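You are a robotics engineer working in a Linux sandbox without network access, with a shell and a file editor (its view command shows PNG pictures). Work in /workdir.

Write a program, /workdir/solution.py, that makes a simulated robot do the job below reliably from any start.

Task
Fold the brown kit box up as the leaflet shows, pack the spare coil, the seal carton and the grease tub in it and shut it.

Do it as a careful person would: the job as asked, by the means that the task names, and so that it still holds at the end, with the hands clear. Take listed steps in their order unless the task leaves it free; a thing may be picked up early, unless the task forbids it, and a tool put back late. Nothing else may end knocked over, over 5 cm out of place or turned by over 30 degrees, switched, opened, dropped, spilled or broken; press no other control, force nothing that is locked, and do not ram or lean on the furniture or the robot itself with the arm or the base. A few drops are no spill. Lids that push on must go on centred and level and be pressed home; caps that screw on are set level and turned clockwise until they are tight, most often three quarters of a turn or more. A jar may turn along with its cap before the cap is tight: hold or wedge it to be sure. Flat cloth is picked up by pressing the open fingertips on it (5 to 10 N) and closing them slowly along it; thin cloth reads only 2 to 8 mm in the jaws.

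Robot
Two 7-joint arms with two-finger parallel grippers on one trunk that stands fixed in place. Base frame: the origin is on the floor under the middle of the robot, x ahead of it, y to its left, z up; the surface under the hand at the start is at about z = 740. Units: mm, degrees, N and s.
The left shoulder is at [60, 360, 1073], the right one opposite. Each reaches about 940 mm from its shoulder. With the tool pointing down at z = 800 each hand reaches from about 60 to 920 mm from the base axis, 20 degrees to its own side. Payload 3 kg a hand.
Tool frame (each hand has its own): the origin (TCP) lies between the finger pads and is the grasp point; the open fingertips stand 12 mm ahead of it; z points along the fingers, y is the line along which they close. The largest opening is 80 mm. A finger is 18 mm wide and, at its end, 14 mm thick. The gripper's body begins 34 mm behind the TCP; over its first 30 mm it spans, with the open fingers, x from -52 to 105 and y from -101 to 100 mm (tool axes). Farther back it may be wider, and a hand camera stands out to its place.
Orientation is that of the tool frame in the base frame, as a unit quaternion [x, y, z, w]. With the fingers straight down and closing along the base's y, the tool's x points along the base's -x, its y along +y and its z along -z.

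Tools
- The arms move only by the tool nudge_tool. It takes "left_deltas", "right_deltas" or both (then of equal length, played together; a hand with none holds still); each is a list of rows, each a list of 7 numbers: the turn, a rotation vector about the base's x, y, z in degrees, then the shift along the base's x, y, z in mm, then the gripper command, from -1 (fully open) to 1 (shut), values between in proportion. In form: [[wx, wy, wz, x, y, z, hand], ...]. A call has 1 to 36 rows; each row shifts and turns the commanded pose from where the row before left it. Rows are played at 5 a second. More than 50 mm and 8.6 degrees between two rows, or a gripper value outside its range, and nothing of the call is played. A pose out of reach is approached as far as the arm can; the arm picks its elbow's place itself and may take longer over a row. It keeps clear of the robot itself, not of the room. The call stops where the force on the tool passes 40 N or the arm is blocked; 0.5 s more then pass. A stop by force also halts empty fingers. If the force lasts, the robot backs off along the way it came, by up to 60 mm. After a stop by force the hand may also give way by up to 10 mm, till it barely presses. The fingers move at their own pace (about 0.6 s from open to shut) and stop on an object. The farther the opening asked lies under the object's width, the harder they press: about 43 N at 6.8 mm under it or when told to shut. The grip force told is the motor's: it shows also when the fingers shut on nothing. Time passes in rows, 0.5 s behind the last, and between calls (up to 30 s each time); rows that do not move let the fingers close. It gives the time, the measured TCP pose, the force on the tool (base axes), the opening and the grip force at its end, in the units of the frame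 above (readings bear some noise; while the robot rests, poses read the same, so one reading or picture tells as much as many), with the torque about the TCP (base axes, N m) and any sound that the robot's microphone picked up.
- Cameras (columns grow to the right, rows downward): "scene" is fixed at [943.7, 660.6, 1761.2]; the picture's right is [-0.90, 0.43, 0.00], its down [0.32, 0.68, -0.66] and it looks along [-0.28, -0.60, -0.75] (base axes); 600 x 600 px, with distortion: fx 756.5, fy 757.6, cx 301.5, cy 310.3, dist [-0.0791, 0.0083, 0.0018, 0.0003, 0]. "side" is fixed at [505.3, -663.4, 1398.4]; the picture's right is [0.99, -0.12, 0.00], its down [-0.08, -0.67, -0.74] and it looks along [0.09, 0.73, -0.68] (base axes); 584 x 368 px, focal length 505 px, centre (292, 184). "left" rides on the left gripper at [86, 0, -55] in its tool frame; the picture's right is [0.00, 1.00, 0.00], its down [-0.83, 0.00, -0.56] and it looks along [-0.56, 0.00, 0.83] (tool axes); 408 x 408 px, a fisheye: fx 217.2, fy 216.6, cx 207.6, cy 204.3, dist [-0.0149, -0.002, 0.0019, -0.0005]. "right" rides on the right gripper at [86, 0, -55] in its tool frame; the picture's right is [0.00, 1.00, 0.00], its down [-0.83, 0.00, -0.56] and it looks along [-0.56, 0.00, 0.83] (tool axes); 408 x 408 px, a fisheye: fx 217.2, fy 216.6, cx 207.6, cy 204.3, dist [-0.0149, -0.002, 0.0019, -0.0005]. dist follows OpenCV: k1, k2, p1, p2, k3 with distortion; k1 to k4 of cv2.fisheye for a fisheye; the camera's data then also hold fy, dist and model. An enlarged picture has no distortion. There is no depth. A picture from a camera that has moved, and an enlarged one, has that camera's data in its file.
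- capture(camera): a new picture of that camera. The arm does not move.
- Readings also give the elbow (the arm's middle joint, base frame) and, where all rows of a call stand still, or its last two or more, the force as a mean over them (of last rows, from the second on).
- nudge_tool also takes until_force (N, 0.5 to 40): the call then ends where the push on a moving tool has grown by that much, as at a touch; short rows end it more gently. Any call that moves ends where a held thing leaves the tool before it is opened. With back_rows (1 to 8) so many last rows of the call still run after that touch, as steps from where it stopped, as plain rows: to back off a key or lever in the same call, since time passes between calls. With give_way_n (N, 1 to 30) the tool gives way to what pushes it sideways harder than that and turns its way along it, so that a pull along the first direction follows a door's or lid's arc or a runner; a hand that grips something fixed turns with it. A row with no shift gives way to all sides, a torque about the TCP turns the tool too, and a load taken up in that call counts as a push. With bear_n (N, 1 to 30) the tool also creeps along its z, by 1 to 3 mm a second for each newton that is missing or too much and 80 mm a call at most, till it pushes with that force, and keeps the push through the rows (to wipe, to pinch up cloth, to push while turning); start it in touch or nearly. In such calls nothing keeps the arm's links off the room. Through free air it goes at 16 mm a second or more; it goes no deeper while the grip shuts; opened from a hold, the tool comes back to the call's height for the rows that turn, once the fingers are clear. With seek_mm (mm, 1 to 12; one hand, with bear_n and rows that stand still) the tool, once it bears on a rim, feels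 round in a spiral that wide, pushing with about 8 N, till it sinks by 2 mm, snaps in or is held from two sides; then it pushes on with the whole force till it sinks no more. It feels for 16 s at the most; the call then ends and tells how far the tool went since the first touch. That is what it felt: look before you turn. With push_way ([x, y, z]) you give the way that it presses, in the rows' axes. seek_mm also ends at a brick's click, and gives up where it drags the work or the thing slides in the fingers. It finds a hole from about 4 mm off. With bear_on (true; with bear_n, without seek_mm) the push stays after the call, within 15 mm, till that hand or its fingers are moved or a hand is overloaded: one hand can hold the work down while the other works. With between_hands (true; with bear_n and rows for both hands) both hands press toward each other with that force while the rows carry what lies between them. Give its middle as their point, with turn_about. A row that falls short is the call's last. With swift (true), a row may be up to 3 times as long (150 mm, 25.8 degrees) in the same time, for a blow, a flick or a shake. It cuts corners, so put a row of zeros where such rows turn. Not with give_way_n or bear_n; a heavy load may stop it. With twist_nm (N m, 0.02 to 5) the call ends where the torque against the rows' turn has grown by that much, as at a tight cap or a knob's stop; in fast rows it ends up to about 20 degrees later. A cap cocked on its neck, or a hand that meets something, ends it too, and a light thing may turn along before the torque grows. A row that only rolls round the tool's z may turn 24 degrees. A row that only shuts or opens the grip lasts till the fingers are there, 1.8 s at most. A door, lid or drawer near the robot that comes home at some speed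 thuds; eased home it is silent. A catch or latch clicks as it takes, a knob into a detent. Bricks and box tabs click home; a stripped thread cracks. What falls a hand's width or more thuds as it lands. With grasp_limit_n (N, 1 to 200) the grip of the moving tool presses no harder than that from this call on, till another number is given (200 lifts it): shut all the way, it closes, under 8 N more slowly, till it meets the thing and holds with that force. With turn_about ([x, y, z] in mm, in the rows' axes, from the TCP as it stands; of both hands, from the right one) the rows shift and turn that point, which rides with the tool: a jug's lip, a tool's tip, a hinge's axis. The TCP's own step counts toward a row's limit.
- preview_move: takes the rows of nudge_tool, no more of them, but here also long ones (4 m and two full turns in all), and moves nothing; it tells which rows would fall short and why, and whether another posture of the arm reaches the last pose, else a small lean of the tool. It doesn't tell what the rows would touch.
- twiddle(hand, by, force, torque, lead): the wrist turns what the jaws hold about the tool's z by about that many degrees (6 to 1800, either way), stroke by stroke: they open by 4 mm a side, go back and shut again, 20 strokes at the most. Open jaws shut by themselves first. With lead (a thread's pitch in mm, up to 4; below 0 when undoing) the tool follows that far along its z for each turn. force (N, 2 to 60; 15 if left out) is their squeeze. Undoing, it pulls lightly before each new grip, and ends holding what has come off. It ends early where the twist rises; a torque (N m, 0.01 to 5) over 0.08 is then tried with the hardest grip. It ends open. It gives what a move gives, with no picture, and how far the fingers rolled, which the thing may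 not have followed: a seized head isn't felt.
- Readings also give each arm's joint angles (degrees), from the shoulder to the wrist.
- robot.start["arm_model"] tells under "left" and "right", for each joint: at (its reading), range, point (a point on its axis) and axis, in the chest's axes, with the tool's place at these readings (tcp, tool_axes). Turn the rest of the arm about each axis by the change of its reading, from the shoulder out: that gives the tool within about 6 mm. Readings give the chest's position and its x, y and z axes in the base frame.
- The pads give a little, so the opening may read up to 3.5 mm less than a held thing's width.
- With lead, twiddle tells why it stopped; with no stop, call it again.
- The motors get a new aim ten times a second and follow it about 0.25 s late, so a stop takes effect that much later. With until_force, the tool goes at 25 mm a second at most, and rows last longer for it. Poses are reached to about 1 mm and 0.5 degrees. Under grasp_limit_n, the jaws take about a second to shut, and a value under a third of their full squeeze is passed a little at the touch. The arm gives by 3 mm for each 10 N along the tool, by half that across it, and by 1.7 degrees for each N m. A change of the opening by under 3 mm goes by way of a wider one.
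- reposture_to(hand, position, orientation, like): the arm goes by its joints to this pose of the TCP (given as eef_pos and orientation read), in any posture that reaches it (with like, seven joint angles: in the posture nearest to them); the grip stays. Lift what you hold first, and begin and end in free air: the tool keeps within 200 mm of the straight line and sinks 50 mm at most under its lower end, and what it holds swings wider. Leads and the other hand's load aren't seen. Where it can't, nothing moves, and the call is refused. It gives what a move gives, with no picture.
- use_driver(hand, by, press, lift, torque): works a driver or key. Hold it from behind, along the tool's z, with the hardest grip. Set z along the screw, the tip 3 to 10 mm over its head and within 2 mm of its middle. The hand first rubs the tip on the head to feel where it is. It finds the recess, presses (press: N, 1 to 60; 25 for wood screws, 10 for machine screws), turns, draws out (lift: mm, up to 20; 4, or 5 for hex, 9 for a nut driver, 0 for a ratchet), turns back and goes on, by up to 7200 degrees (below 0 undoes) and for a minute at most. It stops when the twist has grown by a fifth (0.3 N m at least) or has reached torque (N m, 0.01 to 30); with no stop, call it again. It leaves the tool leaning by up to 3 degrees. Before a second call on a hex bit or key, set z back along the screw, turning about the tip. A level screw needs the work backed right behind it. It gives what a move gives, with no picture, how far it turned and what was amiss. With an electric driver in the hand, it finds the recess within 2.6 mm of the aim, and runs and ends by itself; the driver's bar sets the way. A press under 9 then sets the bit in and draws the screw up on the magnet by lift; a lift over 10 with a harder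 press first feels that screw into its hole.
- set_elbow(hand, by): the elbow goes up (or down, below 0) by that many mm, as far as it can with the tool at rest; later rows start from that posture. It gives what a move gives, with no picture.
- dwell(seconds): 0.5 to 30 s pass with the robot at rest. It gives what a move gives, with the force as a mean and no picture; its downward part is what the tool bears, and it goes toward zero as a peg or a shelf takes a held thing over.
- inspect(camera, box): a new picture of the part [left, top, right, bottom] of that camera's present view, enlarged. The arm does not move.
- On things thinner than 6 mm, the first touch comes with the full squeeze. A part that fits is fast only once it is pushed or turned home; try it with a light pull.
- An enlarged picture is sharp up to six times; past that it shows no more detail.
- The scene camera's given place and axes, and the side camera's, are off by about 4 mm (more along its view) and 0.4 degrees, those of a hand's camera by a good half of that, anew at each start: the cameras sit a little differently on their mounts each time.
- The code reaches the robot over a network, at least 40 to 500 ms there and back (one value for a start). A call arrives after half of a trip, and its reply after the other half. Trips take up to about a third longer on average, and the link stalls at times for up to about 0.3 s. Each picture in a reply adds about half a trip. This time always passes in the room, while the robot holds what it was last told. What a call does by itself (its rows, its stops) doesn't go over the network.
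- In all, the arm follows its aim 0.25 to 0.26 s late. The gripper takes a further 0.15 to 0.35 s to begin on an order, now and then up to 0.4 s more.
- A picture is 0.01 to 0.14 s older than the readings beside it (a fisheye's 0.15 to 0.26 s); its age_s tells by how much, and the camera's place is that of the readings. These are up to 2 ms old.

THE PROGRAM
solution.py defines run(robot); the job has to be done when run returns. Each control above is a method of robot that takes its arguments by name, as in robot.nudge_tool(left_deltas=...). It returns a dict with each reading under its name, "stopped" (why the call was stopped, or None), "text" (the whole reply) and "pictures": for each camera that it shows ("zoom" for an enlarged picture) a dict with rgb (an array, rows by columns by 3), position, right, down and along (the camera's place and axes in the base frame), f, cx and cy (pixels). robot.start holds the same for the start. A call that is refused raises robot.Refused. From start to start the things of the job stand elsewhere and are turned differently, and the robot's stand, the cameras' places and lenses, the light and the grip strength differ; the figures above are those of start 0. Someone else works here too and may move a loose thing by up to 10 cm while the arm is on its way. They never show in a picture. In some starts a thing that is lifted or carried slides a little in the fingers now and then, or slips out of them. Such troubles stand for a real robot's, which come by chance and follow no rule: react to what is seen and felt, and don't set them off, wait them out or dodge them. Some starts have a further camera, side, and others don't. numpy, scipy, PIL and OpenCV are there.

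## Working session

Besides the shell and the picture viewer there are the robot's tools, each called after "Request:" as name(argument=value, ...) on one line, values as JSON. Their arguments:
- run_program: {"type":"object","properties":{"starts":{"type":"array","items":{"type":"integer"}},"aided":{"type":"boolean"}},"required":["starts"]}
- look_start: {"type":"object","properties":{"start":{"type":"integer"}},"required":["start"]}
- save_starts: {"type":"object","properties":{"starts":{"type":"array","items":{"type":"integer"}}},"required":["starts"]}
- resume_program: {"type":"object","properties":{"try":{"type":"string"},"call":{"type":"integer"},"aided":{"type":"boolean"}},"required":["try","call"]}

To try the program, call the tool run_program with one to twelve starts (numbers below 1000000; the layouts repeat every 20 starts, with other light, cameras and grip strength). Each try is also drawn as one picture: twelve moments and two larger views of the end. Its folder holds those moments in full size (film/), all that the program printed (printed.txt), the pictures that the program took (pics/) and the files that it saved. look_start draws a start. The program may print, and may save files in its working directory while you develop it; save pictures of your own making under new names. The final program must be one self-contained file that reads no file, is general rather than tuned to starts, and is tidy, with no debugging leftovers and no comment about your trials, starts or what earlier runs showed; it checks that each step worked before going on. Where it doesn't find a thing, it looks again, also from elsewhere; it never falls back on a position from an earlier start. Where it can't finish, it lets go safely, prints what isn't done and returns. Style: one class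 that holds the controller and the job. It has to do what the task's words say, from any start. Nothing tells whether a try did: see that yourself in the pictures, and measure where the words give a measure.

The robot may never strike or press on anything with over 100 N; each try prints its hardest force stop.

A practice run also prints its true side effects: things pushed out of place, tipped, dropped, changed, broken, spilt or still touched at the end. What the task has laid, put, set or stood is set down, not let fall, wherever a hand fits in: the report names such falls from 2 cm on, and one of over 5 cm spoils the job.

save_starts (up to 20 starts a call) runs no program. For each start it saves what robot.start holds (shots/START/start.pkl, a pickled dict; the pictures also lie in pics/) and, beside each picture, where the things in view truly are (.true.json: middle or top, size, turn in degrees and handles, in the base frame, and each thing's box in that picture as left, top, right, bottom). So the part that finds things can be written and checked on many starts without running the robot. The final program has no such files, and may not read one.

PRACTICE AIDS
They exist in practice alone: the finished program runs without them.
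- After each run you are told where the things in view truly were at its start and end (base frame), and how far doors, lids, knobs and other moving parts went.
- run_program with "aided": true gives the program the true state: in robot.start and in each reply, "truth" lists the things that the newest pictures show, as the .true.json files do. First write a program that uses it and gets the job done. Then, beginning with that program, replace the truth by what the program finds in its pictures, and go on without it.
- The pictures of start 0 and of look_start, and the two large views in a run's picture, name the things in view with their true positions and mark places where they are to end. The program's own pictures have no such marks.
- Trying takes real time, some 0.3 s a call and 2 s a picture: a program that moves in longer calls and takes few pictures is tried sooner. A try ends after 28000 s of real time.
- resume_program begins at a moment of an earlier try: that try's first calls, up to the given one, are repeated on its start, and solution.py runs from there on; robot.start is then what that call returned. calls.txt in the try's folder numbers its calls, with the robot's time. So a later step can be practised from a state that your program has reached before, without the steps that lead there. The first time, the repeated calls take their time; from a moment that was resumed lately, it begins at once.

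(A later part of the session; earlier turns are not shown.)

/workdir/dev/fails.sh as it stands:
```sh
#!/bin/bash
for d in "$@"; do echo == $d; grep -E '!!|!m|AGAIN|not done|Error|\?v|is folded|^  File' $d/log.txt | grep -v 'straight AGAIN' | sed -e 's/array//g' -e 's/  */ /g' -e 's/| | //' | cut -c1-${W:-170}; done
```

```bash
cd /workdir; sed -n 271,520p src/d_job.py; cat dev/trace.py
```

```text
        def gap(grip):
            across, along, height = abs(obstacles @ turn(Z, grip[0])).T
            fingers = np.maximum(along - grip[2] / 2 - 14, across - 10)[height > 8]
            body = np.maximum(along - 101, across - 52)[height > 50]
            return min(3, *fingers, *body)

        return max([(180 + wrap(camera, 180), across, min(80, across + spare))
                    for camera, across in grips for spare in (28, 14)], key=gap)

    def pick_up(self, hand, thing):
        """Grips a thing and lifts it a little; tells its breadth between the fingers."""
        self.park(OTHER[hand])
        middle, yaw = self.locate(hand, thing)
        camera, across, opening = self.roomiest_grip(thing, middle, yaw)

        def over(height, opening):
            return self.local(pose((*middle, TABLE_Z + height), posture(camera), opening))

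        self.sight(hand, thing, over(62, 80))
        if np.linalg.norm(self.things[thing] - middle) > 14:
            raise InterruptedError('the ' + thing + ' has moved')
        self.go(hand, over(40, opening), step=8, still=2)
        if not self.go(hand, over(8, opening), step=5, until_force=8):
            raise InterruptedError('a finger lands on the ' + thing)
        self.pinch(hand, 20, across + 10, 20)
        self.carrier = hand
        self.rise(hand, 56)
        return across

    def set_down(self, hand, thing, route):
        """Carries a thing along poses that end above its place, lowers it till it stands, and lets go."""
        for goal in route:
            self.travel({hand: goal}, goal[0][2], still=2)
            self.things[thing] = self.measured(hand)[0][:2]
            if self.width(hand) < 20:
                self.carrier = None
                raise InterruptedError('the ' + thing + ' has slipped out')
        self.put_down(hand)
        self.rise(hand, 110)

    def hand_for(self, thing):
        return 'left' if self.things[thing][1] > self.workplace('folding')[1] else 'right'

    def turn_left(self):
        """How far the blank has still to turn. If it lies the wrong way round, its lid goes by the right."""
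        return wrap(-self.yaw - 40) + 40

    def room(self, spots):
        """How far these spots are from where the blank will sweep and the hands will work."""
        place = self.workplace('folding')
        start, end = self.origin[:2], place
        sweep = ([(start + k * (end - start), self.yaw) for k in np.linspace(0, 1, 12)]
                 + [(end, self.yaw + k * self.turn_left()) for k in np.linspace(0, 1, 30)])
        gaps = [abs(spots[:, 1] - place[1]) - 150]
        for middle, yaw in sweep:
            u, v = turn(Z, -yaw)[:2, :2] @ (spots - middle).T
            gaps.append(np.min([np.hypot(np.maximum(abs(u - mid) - length, 0), np.maximum(abs(v) - width, 0))
                                for mid, length, width in ((56, 219, 80), (50, 172, 125))], axis=0))
        return np.min(gaps, axis=0)

    def in_the_way(self, thing):
        return self.room(self.things[thing][None])[0] < (38 if self.fold['left side'] > 60 else 45)

    def move_aside(self, thing):
        hand, limits = self.hand_for(thing), self.limits
        spots = np.mgrid[limits['near'] + 40:limits['near'] + 400:10,
                         limits['right'] + 35:limits['left'] - 35:5].reshape(2, -1).T
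        cost = np.linalg.norm(spots - self.things[thing], axis=1) + 20 * np.maximum(62 - self.room(spots), 0)
        for other in SIZE.keys() - {thing}:
            cost += 20 * np.maximum(110 - np.linalg.norm(spots - self.things[other], axis=1), 0)
        cost += 20 * np.maximum(SIDE[hand] * (self.workplace('folding')[1] - spots[:, 1]), 0)
        cost += 20 * np.maximum(abs(spots[:, 0] - 500) - 200, 0)
        spot = spots[cost.argmin()]
        self.pick_up(hand, thing)
        self.set_down(hand, thing, [self.local(pose((*spot, TABLE_Z + 44), posture(180)))])

    def in_box(self, thing):
        return (self.axes.T @ (np.r_[self.things[thing], 0] - self.origin))[:2]

    def is_packed(self, thing):
        return self.is_locked() and (abs(self.in_box(thing)) < (58, 72)).all()

    def free_place(self, thing):
        """The spot nearest to a thing's place where it and the fingers clear the walls and the other things."""
        spots = np.mgrid[-44:48:2, -50:52:2].reshape(2, -1).T
        needs = np.add(FOOTPRINT[thing], (0, 17))
        gaps = [np.min((62, 80) - abs(spots - (2, 0)) - needs, axis=1)]
        gaps += [np.max(abs(spots - self.in_box(other)) - needs - FOOTPRINT[other], axis=1)
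                 for other in SIZE if self.is_packed(other)]
        return spots[np.argmin(np.linalg.norm(spots - PLACE[thing], axis=1) - 10 * np.min(gaps, axis=0).clip(max=4))]

    def pack(self, thing):
        """Carries a thing low to the side of the box, and only just over the wall into it."""
        hand = self.hand_for(thing)
        u, v = self.free_place(thing)
        across = self.pick_up(hand, thing)
        beside = self.where(hand)[1]
        if thing == CARTON and across < SIZE[thing][0]:
            route = [(u, beside, 44)]
        else:
            route = [(u, beside, 44), (u, 135 * np.sign(beside), 44), (u, v, 60)]
        self.set_down(hand, thing, [pose(point, posture(180)) for point in route])

    def shut_lid(self):
        """The right hand swings the lid over; the left steadies the tray, then guides the flap in."""
        slant = posture(180, 35, 180)

        def on_lid(angle):
            wall = min(angle - bend, 90)
            rotation = posture(0, np.interp(angle, (35, 60, 80, 130), (7, 15, 15, 40)), 0)
            root, normal = 69 * U + HALF * Z + 43.5 * steep(wall), steep(angle - 90)
            nose = foremost(rotation, -normal, 0)
            if angle < 75:
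                return pose(root + 129 * steep(angle) + HALF * normal + 14 * rotation[:, 2], rotation, 50, nose)
            reach = np.interp(angle, (75, 120, 150), (108, 90, 65))
            return pose(root + reach * steep(angle) + HALF * normal, rotation, 50, nose)

        def astride(height, opening):
            return pose((-28, 81.5, 25) + height * steep(125), slant, opening)

        def ahead(u, z):
            return pose((u, 0, z), slant, 50, foremost(slant, U, 0))

        def behind(u, z):
            rotation = posture(0, 40, 0)
            return pose((u, 0, z), rotation, 50, foremost(rotation, -U, 0))

        def on_flap(lid, flap, gap=0):
            u, _, z = (69 * U + 44.9 * Z + 128 * steep(lid) + 17 * steep(lid + flap)
                       + (HALF + gap) * steep(lid + flap - 90))
            return ahead(u, z)

        bend, flap = self.fold['lid'], self.fold['flap']
        start = self.fold['back wall'] + bend - 3
        position, rotation, opening = on_lid(start)
        self.travel({'left': astride(50, 30), 'right': (position + 16 * U, rotation, opening)}, 165)
        self.go('left', astride(0, 30), step=6, still=1)
        self.pinch('left', 1, 5)
        self.unsure |= {'back wall', 'lid', 'flap'}
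        self.go('right', [on_lid(angle) for angle in np.linspace(start, 120, 30)], step=8, still=2)
        self.grip('left', 22)
        self.go('left', [astride(45, 22), ahead(-100, 75), ahead(-90, 40)], step=12)
        self.go('left', ahead(-71, 38), step=2)
        self.go('right', [on_lid(angle) for angle in range(123, 158, 2)], step=4, still=2)
        self.go('left', [ahead(-100, 42), ahead(-100, 112), on_flap(155, flap, 10)], step=8)
        self.go('left', on_flap(155, flap, -1), step=2, still=1)
        self.go('right', [self.shifted('right', 14 * steep(65)), behind(88, 70), behind(80, 38)], step=8)
        self.go('right', behind(70.4, 38), step=2, still=1)
        for lid, flap in ((156, 85), (158, 105), (161, 112), (165, 112), (168, 106)):
            self.go('left', on_flap(lid, flap), step=1.2, still=1)
        position, rotation, opening = on_lid(166)
        self.go('right', [behind(82, 40), behind(85, 75), (position + 15 * Z, rotation, opening)], step=8)
        self.go('right', on_lid(168), step=2, still=1)
        self.go('left', self.shifted('left', (-25, 0, 6)), step=2, still=1)
        for angle in (171, 174, 177, 180, 182):
            self.go('right', on_lid(angle), step=1, still=2)
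            if self.force('right')[2] > 15:
                break
        self.wait(3)
        self.fold.update({'back wall': 88, 'lid': 92, 'flap': 88})
        self.go('left', self.shifted('left', -20 * U), step=5)
        self.rise('right')
        self.rise('left')
        self.wait(5)

    def is_locked(self):
        return self.fold['front wall'] > 80 and self.fold['wall top'] + self.fold['inner wall'] > 150

    def to_do(self):
        """The steps that the last look shows as not yet done, in their order: name, tries allowed, action."""
        fold = self.fold
        loose = [thing for thing in SIZE if not self.is_packed(thing)]
        for thing in filter(self.in_the_way, loose):
            yield f'move the {thing} aside', 6, partial(self.move_aside, thing)
        if not self.is_locked():
            if max(fold.values()) < 12 and not any(self.mount[hand].any() for hand in HANDS):
                if not self.lies_at(self.workplace('folding')):
                    yield 'lay the blank straight', 14, self.drag_blank
                yield 'check the cameras', 3, self.calibrate
            for hand in HANDS[::-1]:
                if fold[hand + ' side'] < (83 if max(fold[f'{hand} {end} ear'] for end in ENDS) < 20 else 60):
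                    yield f'fold the {hand} side', 5, partial(self.fold_side, hand)
            for hand in HANDS:
                for end in ENDS:
                    if fold[f'{hand} {end} ear'] < 72:
                        yield f'fold the {hand} {end} ear', 5, partial(self.fold_ear, hand, end)
            if self.front_height() < 18:
                yield 'raise the front wall', 6, self.raise_front
            yield 'lock the front wall', 3, self.roll_front
        if len(loose) == len(SIZE) and (min(fold['left wing'], fold['right wing']) < 80 or fold['flap'] < FLAP - 14):
            if fold['floor'] < 22:
                yield 'fold the back wall', 3, self.fold_back_wall
            for hand in HANDS:
                if fold[hand + ' wing'] < 86:
                    yield f'fold the {hand} wing', 5, partial(self.fold_wing, hand)
            yield 'fold the flap', 5, self.fold_flap
        if fold['back wall'] + fold['lid'] < 172:
            if fold['floor'] > 6 or not self.lies_at(self.workplace('packing'), 2.5):
                yield 'set the tray down', 4, self.lower_tray
            for thing in loose:
                yield f'pack the {thing}', 6, partial(self.pack, thing)
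            yield 'shut the lid', 4, self.shut_lid

    def attempt(self, action):
        """Does a step, frees the hands whether it went through or not, and looks at what has come of it."""
        try:
            action()
            self.withdraw()
            self.look()
        except InterruptedError:
            self.recover()
            self.look()

    def run(self):
        tries, name = Counter(), 'find the box and its contents'
        try:
            self.survey()
            while step := next(self.to_do(), None):
                name, allowed, action = step
                tries[name] += 1
                if tries[name] > allowed:
                    raise RuntimeError(f'{allowed} tries have failed')
                self.attempt(action)
        except (RuntimeError, InterruptedError, self.robot.Refused) as trouble:
            self.recover()
            print(f'The job is not done. Could not {name}, nor do what follows it: {trouble}.')
        else:
            print('The box is folded, packed and shut.')


def run(robot):
    KitBoxJob(robot).run()


# ======================= dev harness
import os, sys, pickle, traceback, contextlib
np.set_printoptions(precision=1, suppress=True, linewidth=200)
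START = int(os.getcwd().split('start')[-1]) if 'start' in os.getcwd() else 0
TN = {'lid flap': 'flap', 'left lid wing': 'left wing', 'right lid wing': 'right wing'}
def short(k): return 'fl' if k == 'floor' else ''.join(w[0] for w in k.split())
class Trace(KitBoxJob):
    verbose = False; most_fails = 9
    def __init__(s, robot):
        s.T = {}; s.shown = {}; s.n = 0; s.fails = 0; s.seen = Counter()
        super().__init__(robot); s.eat(robot.start)
    def eat(s, r):
        for t in r.get('truth', []) or []:
            k = t['name'].replace('brown kit box', '').strip(); s.T[TN.get(k, k)] = t
    def true_pose(s):
        b = s.T['']; yaw = s.yaw + wrap(b['yaw'] + 90 - s.yaw, 180)
        return np.array(b['centre']) + level(yaw) * 69 * (cos(b['tilt']) - 1), yaw, b['tilt']
    def true_folds(s):
        f = {k: t['now'] for k, t in s.T.items() if 'now' in t and k in PANELS}
        if '' in s.T:
            f['floor'] = s.T['']['tilt']
            if 'back wall' in f: f['back wall'] -= f['floor']
        return f
    def off(s):
        if '' not in s.T: return ''
        c, yaw, tilt = s.true_pose(); d = s.axes.T @ (c - s.origin); return f'd{d[0]:.0f},{d[1]:.0f},{wrap(yaw - s.yaw):.0f}'
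    def say(s, tag, force=False):
        ch = {k: v for k, v in s.true_folds().items() if abs(v - s.shown.get(k, 0)) > 2.5}
        if not (ch or force): return
        s.shown.update(ch)
        F = ' '.join(h[0].upper() + ','.join(f'{x:.0f}' for x in s.force(h)) for h in HANDS if np.linalg.norm(s.force(h)) > 2.4)
        print(f"{s.reading['time_s']:.0f}", tag, '|', *[f'{short(k)}={v:.0f}' for k, v in sorted(ch.items())], '|', s.off(), F, *[l for l in s.reading['text'].splitlines() if 'heard' in l], flush=True)
    def caller(s):
        f = sys._getframe(2)
        while f.f_code.co_name in ('go', 'grip', 'travel', 'move', 'rise', 'creep', 'pinch', 'park', 'wait', 'views_from'): f = f.f_back
        return f'{f.f_code.co_name}:{f.f_lineno}'
    def move(s, goals, **kw):
        try: ok = super().move(goals, **kw)
        except InterruptedError as e:
            s.eat(s.reading); s.say('!m ' + s.caller() + ' ' + str(e)[:72].replace('the force on the tool passed its limit', 'F') + ' '.join(l[60:170] for l in s.reading['text'].splitlines() if 'out of reach' in l) + ' '.join(str(s.where(h).round()) for h in goals), True); raise
        s.eat(s.reading); s.say(s.caller(), 'heard' in s.reading['text'] or s.verbose); return ok
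    def attempt(s, action):
        name = next(s.to_do())[0]; s.seen[name] += 1
        if s.seen[name] > 1 and 'straight' not in name:
            s.fails += 1
            if s.fails > s.most_fails: raise RuntimeError('too many')
        s.say('## ' + name + (' AGAIN' if s.seen[name] > 1 else '') + f' @{s.origin[0]:.0f},{s.origin[1]:.0f},{s.yaw:.0f}', True)
        def act():
            try: action()
            except InterruptedError as e:
                if not str(e).startswith(('stopped', 'out of')): s.say('!! ' + str(e)[:60] + f" w={s.width('left')},{s.width('right')}", True)
                raise
        super().attempt(act)
    def picture(s, hand):
        r = s.robot.capture(camera=hand); s.eat(r); return s.prepared(hand, r['pictures'][hand])
    def keep(s, kind, views, **more):
        s.n += 1; keys = ('position', 'right', 'down', 'along', 'f', 'cx', 'cy', 'fy', 'dist', 'rgb', 'hand')
        pickle.dump(dict(kind=kind, pics=[{k: v[k] for k in keys} for v in views], T=dict(s.T), true=s.true_folds(), pose=s.true_pose() if '' in s.T else None, origin=s.origin, yaw=s.yaw, fold=dict(s.fold), unsure=set(s.unsure), things=dict(s.things), mount=dict(s.mount), colour=dict(s.table_colour), limits=s.limits, **more), open(f'v{s.n:03d}_{kind}.pkl', 'wb'))
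    def fit_box(s, views):
        s.keep('box', views); uns = set(s.unsure); ok = super().fit_box(views); t = s.true_folds()
        bad = [p for p in t if abs(t[p] - s.fold[p]) > 8 and (p in uns or len(views) > 1)]
        print(f"{s.reading['time_s']:.0f} {'?v' if bad or not ok else '  '} v{s.n} n{len(views)} {s.share:.2f}", s.off(), *[f"{short(p)}={s.fold[p]:.0f}" + (f'/{t[p]:.0f}' if p in t else '') for p in PANELS if p in uns or p in bad], flush=True)
        return ok
    def find_thing(s, view, thing, over=False):
        r = super().find_thing(view, thing, over)
        if sys._getframe(1).f_code.co_name == 'sight':
            s.keep('thing', [view], thing=thing); t = s.T.get(thing)
            print(f"{s.reading['time_s']:.0f}    v{s.n}", thing, over, r and (r[0], round(r[1])), t and (t['centre'], t['yaw'], t['tilt']), flush=True)
        return r
    def calibrate(s): super().calibrate(); print('mounts', *s.mount.values(), s.limits)
    def zoom(s, name, pt=(0, 0, 40), r=150, cam='scene'):
        p = s.robot.start['pictures'][cam]
        d = s.origin + s.axes @ pt - p['position']; z = d @ p['along']; x = p['cx'] + p['f'] * (d @ p['right']) / z; y = p['cy'] + p['f'] * (d @ p['down']) / z; k = r * p['f'] / z
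        h, w = p['rgb'].shape[:2]; r = s.robot.inspect(camera=cam, box=[int(max(0, x - k)), int(max(0, y - k)), int(min(w, x + k)), int(min(h, y + k))])
        s.eat(r); cv2.imwrite(name + '.png', list(r['pictures'].values())[0]['rgb'][:, :, ::-1])
def launch(cls, robot):
    with open('log.txt', 'w') as f, contextlib.redirect_stdout(f):
        try:
            j = cls(robot); j.run(); j.shown = {}; j.say('END', True)
        except Exception: print(traceback.format_exc())
```

```bash
cd /workdir/runs; W=150 ../dev/fails.sh 047_start219 047_start218 047_start213 047_start211
```

```text
== 047_start219
137 ## fold the right side AGAIN @501,-3,-1 d0,0,-0 
549 ## raise the front wall AGAIN @504,-6,-1 d1,-0,0 
710 ?v v24 n2 1.00 d0,0,-0 fw=89/89 wt=91/84 iw=90/95 lfe=80/90 rfe=93/90
912 ?v v29 n2 0.99 d1,0,-0 wt=92/84 rw=99/95
992 ?v v31 n2 0.99 d1,1,0 wt=93/84 f=62/61
1017 ?v v32 n2 0.99 d1,-1,-0 fl=-0/0 wt=93/84 bw=35/36
1039 !! the grease tub has slipped out w=79.9,12.9 d1,-1,-0 
1057 ?v v35 n2 0.99 d1,-1,-0 wt=93/84 lfe=80/90
1057 ## pack the grease tub AGAIN @442,-5,0 d1,-1,-0 
1091 ?v v38 n2 0.99 d0,-0,0 wt=93/84 lfe=80/90
1104 !! a finger lands on the spare coil w=63.7,79.9 d0,-0,0 
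1119 ?v v41 n2 0.99 d0,-0,0 wt=93/84 lfe=80/90
1119 ## pack the spare coil AGAIN @443,-11,-0 d0,-0,0 
1132 !! a finger lands on the spare coil w=63.8,79.9 d0,-0,0 
1146 ?v v44 n2 0.99 d0,-0,0 wt=93/84 lfe=80/90
1146 ## pack the spare coil AGAIN @443,-11,-0 d0,-0,0 
1182 ?v v47 n2 0.99 d0,-1,0 wt=93/84 lfe=80/90
1220 ?v v50 n2 0.99 d0,-1,0 wt=93/84 lfe=80/90
1315 ?v v51 n2 0.74 d9,0,-0 fw=79/89 wt=93/84 bw=74/51 l=95/44 f=13/47 lfe=79/90
1328 !m pick_up:982 stopped in row 4 (right hand): F at[-29. 24. 66.] | lbe=98 rbe=96 | d10,-10,-1 R-0,1,4
1342 ?v v54 n2 0.80 d2,0,0 fw=79/89 wt=93/84 bw=85/22 l=94/55 f=13/59 lfe=79/90
1342 ## move the grease tub aside AGAIN @365,1,178 d2,0,0 
1373 ?v v57 n2 0.55 d30,3,3 fw=73/89 wt=95/84 bw=75/21 l=85/55 f=13/59
1373 ## move the grease tub aside AGAIN @388,-298,-159 d30,3,3 
1406 ?v v60 n2 0.52 d5,-21,-88 fw=75/89 wt=98/84 bw=64/15 l=88/49 f=13/57 lfe=78/90 rbe=86/77
1406 ## move the grease tub aside AGAIN @556,-355,-23 d5,-21,-88 
1448 ?v v63 n2 0.00 d81,-130,-87 fl=-2/156 fw=75/89 wt=98/84 bw=64/-166 l=88/28 f=13/57 lfe=78/90 rbe=86/48 rw=99/68
1455 ?v v64 n2 0.38 d81,-130,-87 fl=-2/156 fw=75/89 wt=98/84 bw=64/-166 l=88/28 f=13/57 lfe=78/90 rbe=86/48 rw=99/68
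 File "solution.py", line 1273, in launch
 File "solution.py", line 1183, in run
 File "solution.py", line 1247, in attempt
 File "solution.py", line 1169, in attempt
 File "solution.py", line 657, in look
 File "solution.py", line 635, in survey
 File "solution.py", line 1254, in fit_box
 File "solution.py", line 547, in fit_box
 File "solution.py", line 546, in <lambda>
 File "solution.py", line 536, in search
ZeroDivisionError: division by zero
== 047_start218
4 ?v v1 n2 0.45 d207,-101,-3
9 ?v v2 n4 0.41 d207,-101,-3
52 ?v v6 n2 0.41 d112,-5,-2
89 ?v v10 n2 0.42 d113,-4,-2
121 ?v v12 n2 0.40 d121,-6,-3
144 ?v v14 n2 0.42 d113,-5,-1
148 ## check the cameras AGAIN @558,-15,-2 d113,-5,-1 
166 ?v v16 n2 0.40 d113,-5,-1
171 ## check the cameras AGAIN @558,-15,-2 d113,-5,-1 
188 ?v v18 n2 0.42 d113,-5,-1
The job is not done. Could not check the cameras, nor do what follows it: 3 tries have failed.
== 047_start213
312 ## fold the left front ear AGAIN @559,-68,0 d-0,-1,1 
354 ## fold the left front ear AGAIN @570,-72,0 d0,-1,1 
448 !m hold_down:364 out of reachw 14 (row 14: the arm is stretched; short by 12.0 mm and 0.0 degrees)[171. 36. 33.] d0,-2,0 
462 ## fold the right front ear AGAIN @571,-71,0 d0,-2,1 
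467 !m hold_down:365 out of reachw 1 (row 1: the arm is stretched; short by 3.0 mm and 0.0 degrees)[168. 35. 21.] d0,-2,1 
484 ## fold the right front ear AGAIN @571,-71,1 d0,-2,0 
491 !m hold_down:365 out of reachw 1 (row 1: the arm is stretched; short by 3.0 mm and 0.0 degrees)[169. 36. 21.] d0,-2,0 
508 ## fold the right front ear AGAIN @571,-72,1 d0,-1,0 
515 !m hold_down:365 out of reachw 3 (row 3: the arm is stretched; short by 3.0 mm and 0.0 degrees)[168. 37. 18.] d0,-1,0 
532 ## fold the right front ear AGAIN @571,-71,0 d-0,-2,1 
628 !m lift_edge:742 out of reachw 2 (row 2: the arm would meet the other arm; short by 4.0 mm and 0.0 degrees)[-164. 50. 40.] | iw=8 | d4,-1,-1 L-3,1
630 !m withdraw:393 out of reachw 4 (row 4: the arm would meet the other arm; short by 5.0 mm and 0.0 degrees)[-164. 50. 40.] d4,-1,-1 L-3,2,0 R-0,-0,
631 !m withdraw:393 out of reachw 4 (row 4: the arm would meet the other arm; short by 4.0 mm and 0.0 degrees)[-164. 50. 40.] d4,-1,-1 L-3,1,-1 R0,-0,
632 !m withdraw:393 out of reachw 3 (row 3: the arm would meet the other arm; short by 3.0 mm and 0.0 degrees)[-164. 50. 40.] d4,-1,-1 L-2,1,-1 R0,-0,
641 ?v v27 n2 1.00 d-0,-1,1 fw=-1/14 wt=0/10 iw=0/8
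641 ## raise the front wall AGAIN @573,-73,-1 d-0,-1,1 
684 !m lift_edge:742 out of reachw 3 (row 3: the arm would meet the other arm; short by 4.0 mm and 0.0 degrees)[-154. 51. 57.] d2,-2,-0 R0,0,20
685 !m withdraw:393 out of reachw 3 (row 3: the arm would meet the other arm; short by 3.0 mm and 0.0 degrees)[-154. 50. 57.] d2,-2,-0 R-0,0,21
686 !m withdraw:393 out of reachw 3 (row 3: the arm would meet the other arm; short by 3.0 mm and 0.0 degrees)[-154. 50. 57.] d2,-2,-0 R-1,1,21
688 !m withdraw:393 out of reachw 3 (row 3: the arm would meet the other arm; short by 3.0 mm and 0.0 degrees)[-154. 50. 57.] d2,-2,-0 R0,-0,19
696 ## raise the front wall AGAIN @575,-76,-2 d0,-1,1 
731 !m lift_edge:742 out of reachw 1 (row 1: the arm would meet the other arm; short by 3.0 mm and 0.0 degrees)[-161. 50. 50.] d2,0,-0 R-1,-3,20
733 !m withdraw:393 out of reachw 4 (row 4: the arm would meet the other arm; short by 4.0 mm and 0.0 degrees)[-160. 51. 52.] d2,0,-0 R-1,-2,20
734 !m withdraw:393 out of reachw 4 (row 4: the arm would meet the other arm; short by 4.0 mm and 0.0 degrees)[-160. 51. 52.] d2,0,-0 R-1,-2,20
735 !m withdraw:393 out of reachw 4 (row 4: the arm would meet the other arm; short by 4.0 mm and 0.0 degrees)[-160. 51. 52.] d2,0,-0 R-1,-2,20
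744 ## raise the front wall AGAIN @576,-77,-2 d0,-0,0 
793 !m lift_edge:742 out of reachw 2 (row 2: the arm would meet the other arm; short by 4.0 mm and 0.0 degrees)[-156. 49. 53.] d3,-1,0 R1,-1,22
795 !m withdraw:393 out of reachw 3 (row 3: the arm would meet the other arm; short by 3.0 mm and 0.0 degrees)[-156. 49. 53.] d3,-1,0 R1,-1,21
796 !m withdraw:393 out of reachw 3 (row 3: the arm would meet the other arm; short by 3.0 mm and 0.0 degrees)[-156. 49. 53.] d3,-1,0 R2,-1,21
797 !m withdraw:393 out of reachw 4 (row 4: the arm would meet the other arm; short by 4.0 mm and 0.0 degrees)[-156. 49. 53.] d3,-1,0 R2,-0,22
The job is not done. Could not raise the front wall, nor do what follows it: too many.
== 047_start211
484 ## fold the right front ear AGAIN @516,7,-1 d-0,1,-0 
622 ## raise the front wall AGAIN @518,7,-1 d-1,1,-1 
793 ?v v28 n2 1.00 d-1,0,-0 fw=90/89 wt=92/83 iw=90/96 lfe=93/90 rfe=93/90
835 ?v v29 n2 0.95 d-0,1,-0 fl=-0/0 wt=92/82 bw=39/36
835 ## fold the back wall AGAIN @380,-1,0 d-0,1,-0 
873 ?v v30 n2 0.98 d-1,2,-0 fl=39/39 wt=92/82 bw=2/0 rs=97/89
955 ?v v32 n2 0.97 d-1,1,0 wt=93/82 lw=68/64 rs=97/89
955 ## fold the left wing AGAIN @381,-0,-0 d-1,1,0 
981 !m overfold:762 out of reachw 14 (row 14: the arm would meet the other arm; short by 3.0 mm and 0.0 degrees)[199. 79. 27.] | lw=110 | d0,2,-1 L0,3
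1000 ?v v34 n2 0.96 d-0,1,-0 wt=93/82 lw=58/64
1000 ## fold the left wing AGAIN @382,0,-1 d-0,1,-0 
1042 ?v v36 n2 0.98 d-0,1,-0 wt=95/82 lw=103/100
1130 ?v v38 n2 0.98 d-0,1,-0 wt=95/82 rs=98/89 rw=99/94
1212 ?v v40 n2 0.51 d144,-1,-0 fl=43/0 wt=96/82 bw=-3/36 f=121/60 rs=98/89
1212 ## move the grease tub aside AGAIN @549,1,175 d144,-1,-0 
1225 !! the grease tub has moved w=80.1,79.7 d144,-1,-0 
1239 ?v v43 n2 0.52 d143,-1,-0 fl=41/0 wt=108/82 bw=-3/36 f=117/58 rs=98/89
1239 ## move the grease tub aside AGAIN @547,1,175 d143,-1,-0 
1275 ?v v46 n2 0.52 d142,-1,-0 fl=41/0 wt=110/82 iw=106/97 bw=-3/36 f=119/58 rs=98/89
1291 !! the fingers do not hold what they should w=0.0,79.7 d142,-1,-0 
1307 ?v v47 n2 0.53 d142,-1,-0 fl=41/0 wt=110/82 iw=106/97 bw=-3/36 f=119/58 rs=97/89
1307 ## set the tray down AGAIN @546,1,175 d142,-1,-0 
1323 !! the fingers do not hold what they should w=0.0,79.7 d142,-1,-0 
1338 ?v v48 n2 0.52 d142,-1,-0 fl=41/0 wt=110/82 iw=106/97 bw=-3/36 f=119/58 rs=97/89
1338 ## set the tray down AGAIN @546,1,175 d142,-1,-0 
1355 !! the fingers do not hold what they should w=0.0,79.7 d142,-1,-0 
1370 ?v v49 n2 0.50 d142,-1,-0 fl=41/0 wt=110/82 iw=106/97 bw=-4/36 f=120/58 rs=97/89
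The job is not done. Could not set the tray down, nor do what follows it: too many.
```

```bash
cd /workdir/runs; W=150 ../dev/fails.sh 047_start201 047_start203 047_start204 047_start207 | grep -v 'wt=9[0-9]/8[0-9]' ; echo; W=120 ../dev/fails.sh 047_start202 047_start205 047_start209 047_start214 | grep -v '?v'
```

```text
== 047_start201
410 ## fold the right front ear AGAIN @428,-50,-1 d-1,1,-0 
536 ## raise the front wall AGAIN @430,-49,-1 d-1,1,0 
1197 ## set the tray down AGAIN @319,-56,-1 d-0,1,-0 
1225 ## shut the lid AGAIN @403,-58,0 d-2,0,-0 
1264 !! the fingers do not hold what they should w=5.4,50.6 d-14,6,13 L-3,9,1 R3,-7,4
1284 ## set the tray down AGAIN @389,-50,16 d-2,0,-0 
1311 ## shut the lid AGAIN @402,-58,0 d-2,1,-0 
1340 !m shut_lid:1104 stopped in row 10 (right hand): F a[ 34. 0. 118.] | bw=60 l=66 | d-3,-1,-0 L-3,0,1 R2,-0,6
1357 ## shut the lid AGAIN @396,-59,-0 d-1,-0,0 
1387 !m shut_lid:1104 stopped in row 10 (right hand): F a[ 34. -1. 118.] | l=67 rs=89 rw=89 | d-3,1,0 L-4,-0,0 R2,1,4
The job is not done. Could not shut the lid, nor do what follows it: 4 tries have failed.
== 047_start203
540 ## raise the front wall AGAIN @423,-9,4 d0,-1,0 
1000 ## fold the flap AGAIN @335,5,-1 d1,0,-1 
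1064 ## fold the flap AGAIN @341,4,-1 d0,-0,0 
1128 ## fold the flap AGAIN @345,2,-1 d2,0,-0 
1192 ## fold the flap AGAIN @351,1,-1 d1,-1,-0 
1205 !m skim:349 stopped in row 4 (right hand): F at[292. -50. 2.] | f=9 | d2,-2,-0 
The job is not done. Could not fold the flap, nor do what follows it: 5 tries have failed.
== 047_start204
1254 ?v v42 n2 0.75 d5,-0,-0 bw=41/80 l=66/56 f=34/-2
1254 ## shut the lid AGAIN @442,1,1 d5,-0,-0 
1287 !m shut_lid:1104 stopped in row 15 (right hand): F a[ 36. -1. 104.] | bw=64 lbe=94 lw=92 rw=93 | d-8,-1,-0 R2,0,4
1305 ## shut the lid AGAIN @428,1,1 d6,-1,0 
1338 !m shut_lid:1104 stopped in row 17 (right hand): F a[ 32. -0. 109.] | bw=65 lbe=96 lw=88 rw=90 | d-5,-0,-1 L-3,-0,0 R3,0,4
1356 ?v v44 n2 0.85 d5,-0,-0 bw=53/53 l=52/56 f=5/-1 rw=101/90
1356 ## set the tray down AGAIN @417,0,0 d5,-0,-0 
1382 ?v v45 n2 0.95 d2,-1,-0 fl=1/0 bw=51/51 rw=100/90
1382 ## shut the lid AGAIN @442,1,0 d2,-1,-0 
1415 !m shut_lid:1104 stopped in row 17 (right hand): F a[ 31. -0. 109.] | bw=66 lbe=99 rw=87 | d-6,-1,-0 R3,-0,4
1434 ?v v46 n2 0.85 d3,-0,0 bw=56/53 l=49/56 f=4/-1 rw=102/87
The job is not done. Could not shut the lid, nor do what follows it: 4 tries have failed.
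== 047_start207
553 ## raise the front wall AGAIN @423,-15,1 d0,1,0 
987 ## fold the flap AGAIN @335,-12,0 d1,1,-0 
1313 ## set the tray down AGAIN @336,-13,180 d14,-1,0 
1329 !m seize_front_wall:911 stopped in row 4 (left hand): F at [-68. 43. 83.] d14,0,-2 L0,2,4
The box is folded, packed and shut.

== 047_start202
604 ## raise the front wall AGAIN @423,-16,-0 d1,0,0 
687 ## raise the front wall AGAIN @425,-16,-1 d0,-0,0 
844 !m roll_front:900 out of reachow 6 (row 6: the arm would meet the other arm; short by 26.0 mm and 0.0 degrees)[-65. 
845 !m withdraw:393 out of reachow 3 (row 3: the arm would meet the other arm; short by 3.0 mm and 0.0 degrees)[-65. -58
846 !m withdraw:393 out of reachow 4 (row 4: the arm would meet the other arm; short by 4.0 mm and 0.0 degrees)[-65. -58
848 !m withdraw:393 out of reachow 3 (row 3: the arm would meet the other arm; short by 3.0 mm and 0.0 degrees)[-65. -58
1033 !m look:647 out of reachow 1 (row 1: the arm would meet the other arm; short by 4.0 mm and 0.0 degrees)[ 199. -128.
1034 !m withdraw:393 out of reachow 3 (row 3: the arm would meet the other arm; short by 3.0 mm and 0.0 degrees)[ 199. -
1036 !m withdraw:393 out of reachow 4 (row 4: the arm would meet the other arm; short by 4.0 mm and 0.0 degrees)[ 199. -
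1037 !m withdraw:393 out of reachow 3 (row 3: the arm would meet the other arm; short by 3.0 mm and 0.0 degrees)[ 199. -
1050 ## fold the right wing AGAIN @336,-9,0 d1,0,-0 
1154 ## fold the flap AGAIN @335,-5,-1 d0,1,0 
The box is folded, packed and shut.
== 047_start205
The box is folded, packed and shut.
== 047_start209
28 !! the spare coil has slipped out w=12.1,79.8 d-1,-4,-0 
46 ## move the spare coil aside AGAIN @451,-26,-29 d-1,-5,-0 
63 !! the fingers do not hold what they should w=0.0,79.8 d-1,-5,-0 
77 ## move the spare coil aside AGAIN @451,-26,-29 d-1,-5,-0 
545 ## raise the front wall AGAIN @454,-3,-2 d-0,-1,0 
653 !! the fingers do not hold what they should w=2.8,77.7 d2,-1,-0 
672 ## lock the front wall AGAIN @458,-2,-3 d-0,-0,-0 
1028 ## fold the flap AGAIN @336,0,-0 d-0,-0,0 
The box is folded, packed and shut.
== 047_start214
The box is folded, packed and shut.
```

```bash
cd /workdir/runs; awk '$1>=1215 && $1<=1320' 047_start219/log.txt | cut -c1-140; echo; awk '$1>=1130 && $1<=1215' 047_start211/log.txt | cut -c1-140
```

```text
1220 ?v v50 n2 0.99 d0,-1,0 wt=93/84 lfe=80/90
1220 ## shut the lid @443,-8,-0 | | d0,-1,0 
1242 shut_lid:1100 | bw=91 lbe=90 l=28 | d-1,0,-1 
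1248 shut_lid:1102 | l=24 rbe=90 | d-7,0,-1 
1251 shut_lid:1103 | l=28 | d-1,0,0 
1256 shut_lid:1104 | l=65 | d-1,0,0 
1270 shut_lid:1110 | f=77 l=68 | d0,0,0 
1272 shut_lid:1110 | bw=88 f=97 | d-1,-1,0 L-3,0,2 R3,-1,-1
1274 shut_lid:1110 | f=103 l=74 | d-1,-1,0 L-4,1,2 R4,0,-1
1277 shut_lid:1110 | l=77 | d-1,-1,0 L-3,0,0 R3,-0,0
1279 shut_lid:1110 | bw=63 l=44 | d-18,-1,0 
1283 shut_lid:1112 | bw=66 l=49 | d-74,-1,-1 
1286 shut_lid:1113 | bw=56 lbe=87 l=68 rbe=87 | d-74,-1,-1 L-0,-0,-2 R4,-0,10
1289 shut_lid:1114 | f=46 | d-75,-1,-1 R2,-0,7
1291 shut_lid:1116 | rbe=90 | d-76,-1,-1 R3,-0,12
1298 shut_lid:1121 | lbe=90 rbe=92 | d-77,-1,-1 R5,0,14
1299 shut_lid:1122 | bw=61 lbe=87 l=49 | d-80,-1,-1 
1301 shut_lid:1123 | rbe=87 | d-80,-1,-1 
1315 look:647 | bw=51 l=44 | d-79,-1,-1 
1315 ?v v51 n2 0.74 d9,0,-0 fw=79/89 wt=93/84 bw=74/51 l=95/44 f=13/47 lfe=79/90
1315 ## move the grease tub aside @373,-9,179 | | d9,0,-0 

1130 ?v v38 n2 0.98 d-0,1,-0 wt=95/82 rs=98/89 rw=99/94
1130 ## fold the flap @383,2,-1 | | d-0,1,-0 
1144 bear:357 | bw=-3 fl=41 | d-1,1,-0 L-1,-0,4
1158 lift_edge:738 | f=3 | d-1,1,-0 L-8,4,27 R3,0,0
1168 lift_edge:742 | f=9 | d-2,4,-2 L-9,4,27 R12,-2,-1
1170 lift_edge:742 | f=18 | d-2,5,-2 L-8,2,28 R11,-2,-2
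1171 lift_edge:742 | f=26 | d-2,5,-2 L-9,2,28 R10,-2,1
1173 lift_edge:742 | f=33 | d-2,5,-2 L-8,3,27 R8,-3,-0
1175 lift_edge:742 | f=42 | d-2,5,-2 L-8,3,27 R6,-2,2
1176 lift_edge:742 | f=51 | d-2,5,-2 L-7,1,27 R5,-2,2
1178 lift_edge:742 | f=56 | d-2,5,-2 L-7,2,27 R7,-1,2
1180 lift_edge:745 | f=26 | d-2,5,-2 L-8,2,27
1183    v39 n1 0.96 d1,-1,-0 f=20/26
1187 overfold:759 | f=3 | d1,-1,-0 L-7,1,27
1191 overfold:760 | f=89 | d1,-1,-0 L-6,2,26 R3,-1,2
1195 overfold:762 | f=105 | d1,-1,-0 L-8,2,27 R4,0,-1
1204 overfold:764 | f=61 | d1,-1,-0 L-7,1,26
1208 withdraw:393 | bw=25 fl=11 | d-1,-1,-0 
1212 look:647 | bw=36 fl=0 | d24,8,-2 
1212 ?v v40 n2 0.51 d144,-1,-0 fl=43/0 wt=96/82 bw=-3/36 f=121/60 rs=98/89
1212 ## move the grease tub aside AGAIN @549,1,175 | | d144,-1,-0 
```

```bash
cd /workdir/runs; ls -l --time-style=full-iso 047_start201/ | awk '{print $7,$9}' | sort | sed -n '2,3p;$p'; for s in 201 204 207; do echo == $s; awk '/## shut the lid @/{f=1} f{print} f&&/ v[0-9]+ n2/{exit}' 047_start$s/log.txt | cut -c1-130; done; for s in 202 205 209 214; do echo == $s; awk '/## shut the lid @/{f=1} f{print} f&&/ v[0-9]+ n2/{exit}' 047_start$s/log.txt | cut -c1-110; done
```

```text
00:00:00.000000000 calls.txt
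00:00:00.000000000 film.png
23:59:54.994736005 v031_box.pkl
== 201
1104 ## shut the lid @402,-56,-1 | | d-2,-0,-0 
1125 shut_lid:1100 | bw=91 lbe=90 l=28 | d-2,-0,-0 
1131 shut_lid:1102 | l=22 rbe=90 | d-12,-0,-0 
1134 shut_lid:1103 | l=28 | d-1,-0,-0 
1138 shut_lid:1104 | l=65 | d-1,-0,-0 
1149 shut_lid:1107 | f=64 | d-1,-0,-0 
1151 shut_lid:1108 | f=67 | d-1,-0,-0 
1153 shut_lid:1110 | f=84 | d-1,-0,-0 R2,0,0
1155 shut_lid:1110 | f=99 l=69 | d-1,-0,-0 L-4,1,2 R3,-1,0
1157 shut_lid:1110 | f=104 l=72 | d-1,-0,-0 L-4,0,0 R4,1,-0
1159 shut_lid:1110 | bw=62 l=40 rbe=87 | d-20,1,-0 
1166 shut_lid:1112 | bw=70 l=47 | d-71,-0,-0 
1168 shut_lid:1113 | bw=64 l=62 | d-71,-0,-0 L-1,1,-2 R4,-0,10
1172 shut_lid:1114 | f=31 | d-72,-0,-0 R2,-0,8
1173 shut_lid:1116 | rbe=90 | d-72,-0,-0 R4,-1,13
1180 shut_lid:1121 | f=37 rbe=92 | d-74,-0,-0 R4,-0,16
1182 shut_lid:1122 | l=45 | d-83,-0,-0 
1184 shut_lid:1123 | rbe=87 | d-83,-0,-0 
1191 withdraw:393 | bw=60 lbe=87 | d-83,-0,-0 
1197 look:647 | bw=51 l=40 | d-83,-0,-0 
1197 ?v v43 n2 0.77 d-0,1,-0 wt=94/83 bw=64/51 l=23/40 f=52/38
== 204
1147 ## shut the lid @444,1,1 | | d-0,-1,-0 
1170 shut_lid:1100 | bw=91 lbe=90 l=28 | d-0,0,-0 L-2,1,2
1177 shut_lid:1102 | l=25 rbe=90 | d-5,0,-0 
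1185 shut_lid:1104 | l=66 | d-1,1,-0 
1196 shut_lid:1107 | f=65 | d-0,1,-0 
1200 shut_lid:1110 | f=80 | d-0,1,-0 L-2,1,1
1203 shut_lid:1110 | bw=88 f=95 l=69 | d-0,0,-0 L-3,1,2
1205 shut_lid:1110 | f=101 l=73 | d-0,0,-0 L-5,-1,1 R4,-1,1
1208 shut_lid:1110 | l=76 | d-0,0,-0 L-4,-0,3 R3,-0,-1
1210 shut_lid:1110 | f=62 l=45 | d-1,1,-0 L1,-0,2
1214 shut_lid:1112 | bw=91 l=62 | d-1,1,-0 L-1,-0,3 R3,1,2
1217 shut_lid:1113 | bw=83 f=26 l=78 | d2,1,-0 L-14,1,-3 R10,-1,16
1221 shut_lid:1114 | bw=89 f=9 | d3,0,-0 
1223 shut_lid:1116 | f=-1 l=82 rs=89 | d3,0,-0 R0,1,3
1225 shut_lid:1116 | f=-15 l=85 | d3,0,-0 R-0,0,3
1227 shut_lid:1116 | f=-21 | d3,0,-0 R2,0,4
1229 shut_lid:1116 | f=-30 l=90 | d3,0,-0 R0,0,4
1231 shut_lid:1116 | f=-35 | d4,0,-0 R1,1,6
1236 shut_lid:1121 | f=-19 | d4,0,-0 R1,1,6
1238 shut_lid:1122 | bw=83 f=-6 l=69 | d3,0,-0 
1248 withdraw:393 | bw=80 l=63 | d3,0,-0 
1254 look:647 | f=-2 lbe=86 l=56 rbe=86 | d3,0,-0 
1254 ?v v42 n2 0.75 d5,-0,-0 bw=41/80 l=66/56 f=34/-2
== 207
1218 ## shut the lid @400,-13,-0 | | d-0,-0,0 
1240 shut_lid:1100 | bw=91 lbe=90 l=28 | d-1,-0,0 
1246 shut_lid:1102 | l=25 rbe=90 | d-6,1,0 
1249 shut_lid:1103 | l=28 | d-0,1,0 
1254 shut_lid:1104 | l=66 | d1,1,0 
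1266 shut_lid:1108 | f=66 | d1,1,0 
1268 shut_lid:1110 | f=80 | d1,-0,0 
1271 shut_lid:1110 | f=94 l=69 | d1,-0,0 L-3,0,1 R3,1,-1
1273 shut_lid:1110 | bw=87 f=104 l=73 | d-0,1,0 L-3,-0,1 R4,1,-2
1275 shut_lid:1110 | l=76 | d-0,1,0 L-4,0,0 R4,-0,-0
1278 shut_lid:1110 | bw=62 lbe=87 l=43 rbe=87 | d-19,1,0 
1282 shut_lid:1112 | bw=68 l=48 | d-70,0,0 
1285 shut_lid:1113 | bw=60 l=65 | d-71,0,0 R5,-2,14
1288 shut_lid:1114 | f=41 lbe=91 rbe=92 | d-71,0,0 R4,-0,11
1295 shut_lid:1121 | lbe=94 rbe=95 | d-73,0,0 R4,-2,12
1297 shut_lid:1122 | bw=63 l=48 rbe=87 | d-78,0,0 
1299 shut_lid:1123 | lbe=88 | d-78,0,0 
1313 look:647 | bw=51 l=43 | d-78,0,0 
1313 ?v v46 n2 0.74 d14,-1,0 wt=94/82 bw=55/51 l=110/43 f=-10/42 lfe=81/90
== 202
1390 ## shut the lid @401,-12,0 | | d-1,1,-0 
1413 shut_lid:1100 | bw=91 lbe=90 l=28 | d-1,-2,-0 
1415 shut_lid:1101 | l=22 | d-12,-2,-0 
1422 shut_lid:1103 | l=29 | d0,-2,-0 
1427 shut_lid:1104 | l=65 | d0,-2,-0 
1433 shut_lid:1106 | f=64 | d0,-2,-0 
1438 shut_lid:1107 | rbe=90 | d0,-1,-0 
1442 shut_lid:1110 | f=78 l=68 | d0,-1,-0 
1444 shut_lid:1110 | bw=88 f=93 | d0,-1,-0 L-4,-0,2 R3,-0,0
1446 shut_lid:1110 | f=100 l=73 | d0,-1,-0 L-4,0,2 R4,1,-0
1449 shut_lid:1110 | f=97 l=77 | d0,-1,-0 R3,-0,-0
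1451 shut_lid:1110 | l=80 | d0,-1,-0 L-4,1,2
1456 shut_lid:1112 | f=91 | d2,-1,-0 
1458 shut_lid:1113 | l=83 | d2,-1,-0 R-1,-1,2
1466 shut_lid:1116 | l=87 | d2,-1,-0 R1,-0,2
1470 shut_lid:1116 | f=87 l=92 | d2,-1,-0 R-1,2,1
1494 ?v v48 n2 1.00 d-0,0,-0 wt=94/84 bw=88/87 l=93/94 f=87/85
== 205
1016 ## shut the lid @400,-57,-0 | | d-0,-1,0 
1037 shut_lid:1100 | bw=91 lbe=90 l=28 | d-1,-1,0 
1043 shut_lid:1102 | l=22 rbe=90 | d-12,-1,0 
1046 shut_lid:1103 | l=29 | d-0,-1,0 
1051 shut_lid:1104 | l=66 | d-0,-1,0 
1065 shut_lid:1110 | f=79 | d-0,-1,0 L-3,1,1 R3,-0,0
1067 shut_lid:1110 | bw=88 f=94 l=70 | d-0,-1,0 L-4,1,2 R3,-0,0
1069 shut_lid:1110 | f=100 l=74 | d-0,-1,0 L-5,0,1 R4,1,0
1071 shut_lid:1110 | l=77 | d-0,-1,0 R3,0,-0
1074 shut_lid:1110 | l=81 | d-0,-1,0 L-4,1,2 R4,-0,0
1078 shut_lid:1112 | f=91 | d3,-1,0 
1086 shut_lid:1116 | l=85 | d3,-1,0 
1087 shut_lid:1116 | l=88 | d3,-1,0 
1091 shut_lid:1116 | f=87 l=93 | d3,-1,0 R2,-1,2
1115 ?v v42 n2 1.00 d-1,-1,0 wt=92/83 bw=88/87 l=91/95 f=46/85
== 209
1243 ## shut the lid @399,2,-0 | | d0,-1,0 
1265 shut_lid:1100 | bw=91 lbe=90 l=28 | d-1,0,0 
1271 shut_lid:1102 | l=22 rbe=90 | d-11,0,0 
1274 shut_lid:1103 | l=28 | d0,0,0 
1279 shut_lid:1104 | l=66 | d0,0,0 
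1291 shut_lid:1108 | f=63 | d1,0,0 
1293 shut_lid:1110 | f=80 | d1,0,0 L-3,1,0
1295 shut_lid:1110 | f=97 l=70 | d1,0,0 L-5,-0,3 R4,-1,0
1297 shut_lid:1110 | bw=88 f=103 l=73 | d0,0,0 L-4,1,1 R5,-0,-1
1300 shut_lid:1110 | l=77 | d0,0,0 L-5,1,2 R4,-0,1
1302 shut_lid:1110 | f=98 | d0,0,0 L-3,0,2 R4,-0,0
1306 shut_lid:1112 | f=91 l=82 | d2,0,0 
1314 shut_lid:1116 | l=84 | d2,0,0 R1,1,2
1315 shut_lid:1116 | l=88 | d2,0,0 
1317 shut_lid:1116 | l=90 | d2,0,0 
1319 shut_lid:1116 | f=87 | d2,0,0 
1320 shut_lid:1116 | l=94 | d2,0,0 
1343 ?v v50 n2 0.99 d-2,-0,0 wt=96/85 bw=90/87 l=91/94 f=87/85 rw=103/95
== 214
1062 ## shut the lid @450,2,-0 | | d-1,-0,0 
1084 shut_lid:1100 | bw=91 lbe=90 l=28 | d-2,1,0 
1090 shut_lid:1102 | l=22 rbe=90 | d-12,1,0 
1093 shut_lid:1103 | l=28 | d-2,1,0 R2,-0,0
1098 shut_lid:1104 | l=66 | d-2,-0,0 
1104 shut_lid:1106 | f=62 | d-2,-0,0 
1113 shut_lid:1110 | bw=87 f=78 l=70 | d-1,-0,0 L-3,0,1 R2,1,0
1115 shut_lid:1110 | f=94 | d-1,-0,0 L-3,-1,1 R3,0,-1
1117 shut_lid:1110 | f=98 l=75 | d-1,-0,0 L-5,1,1 R4,0,0
1120 shut_lid:1110 | l=79 | d-1,-0,0 L-3,-0,1 R4,-0,-1
1122 shut_lid:1110 | f=94 l=82 | d-1,-0,0 L-3,-0,-0 R3,1,-1
1126 shut_lid:1112 | f=91 | d1,-0,0 
1129 shut_lid:1113 | rs=90 | d1,-0,0 R-0,-1,3
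1136 shut_lid:1116 | l=87 | d1,-0,0 R-0,1,3
1140 shut_lid:1116 | f=87 l=92 | d1,-0,0 
1165 ?v v39 n2 1.00 d-1,-1,0 wt=93/85 bw=87/87 l=92/94 f=87/85
```

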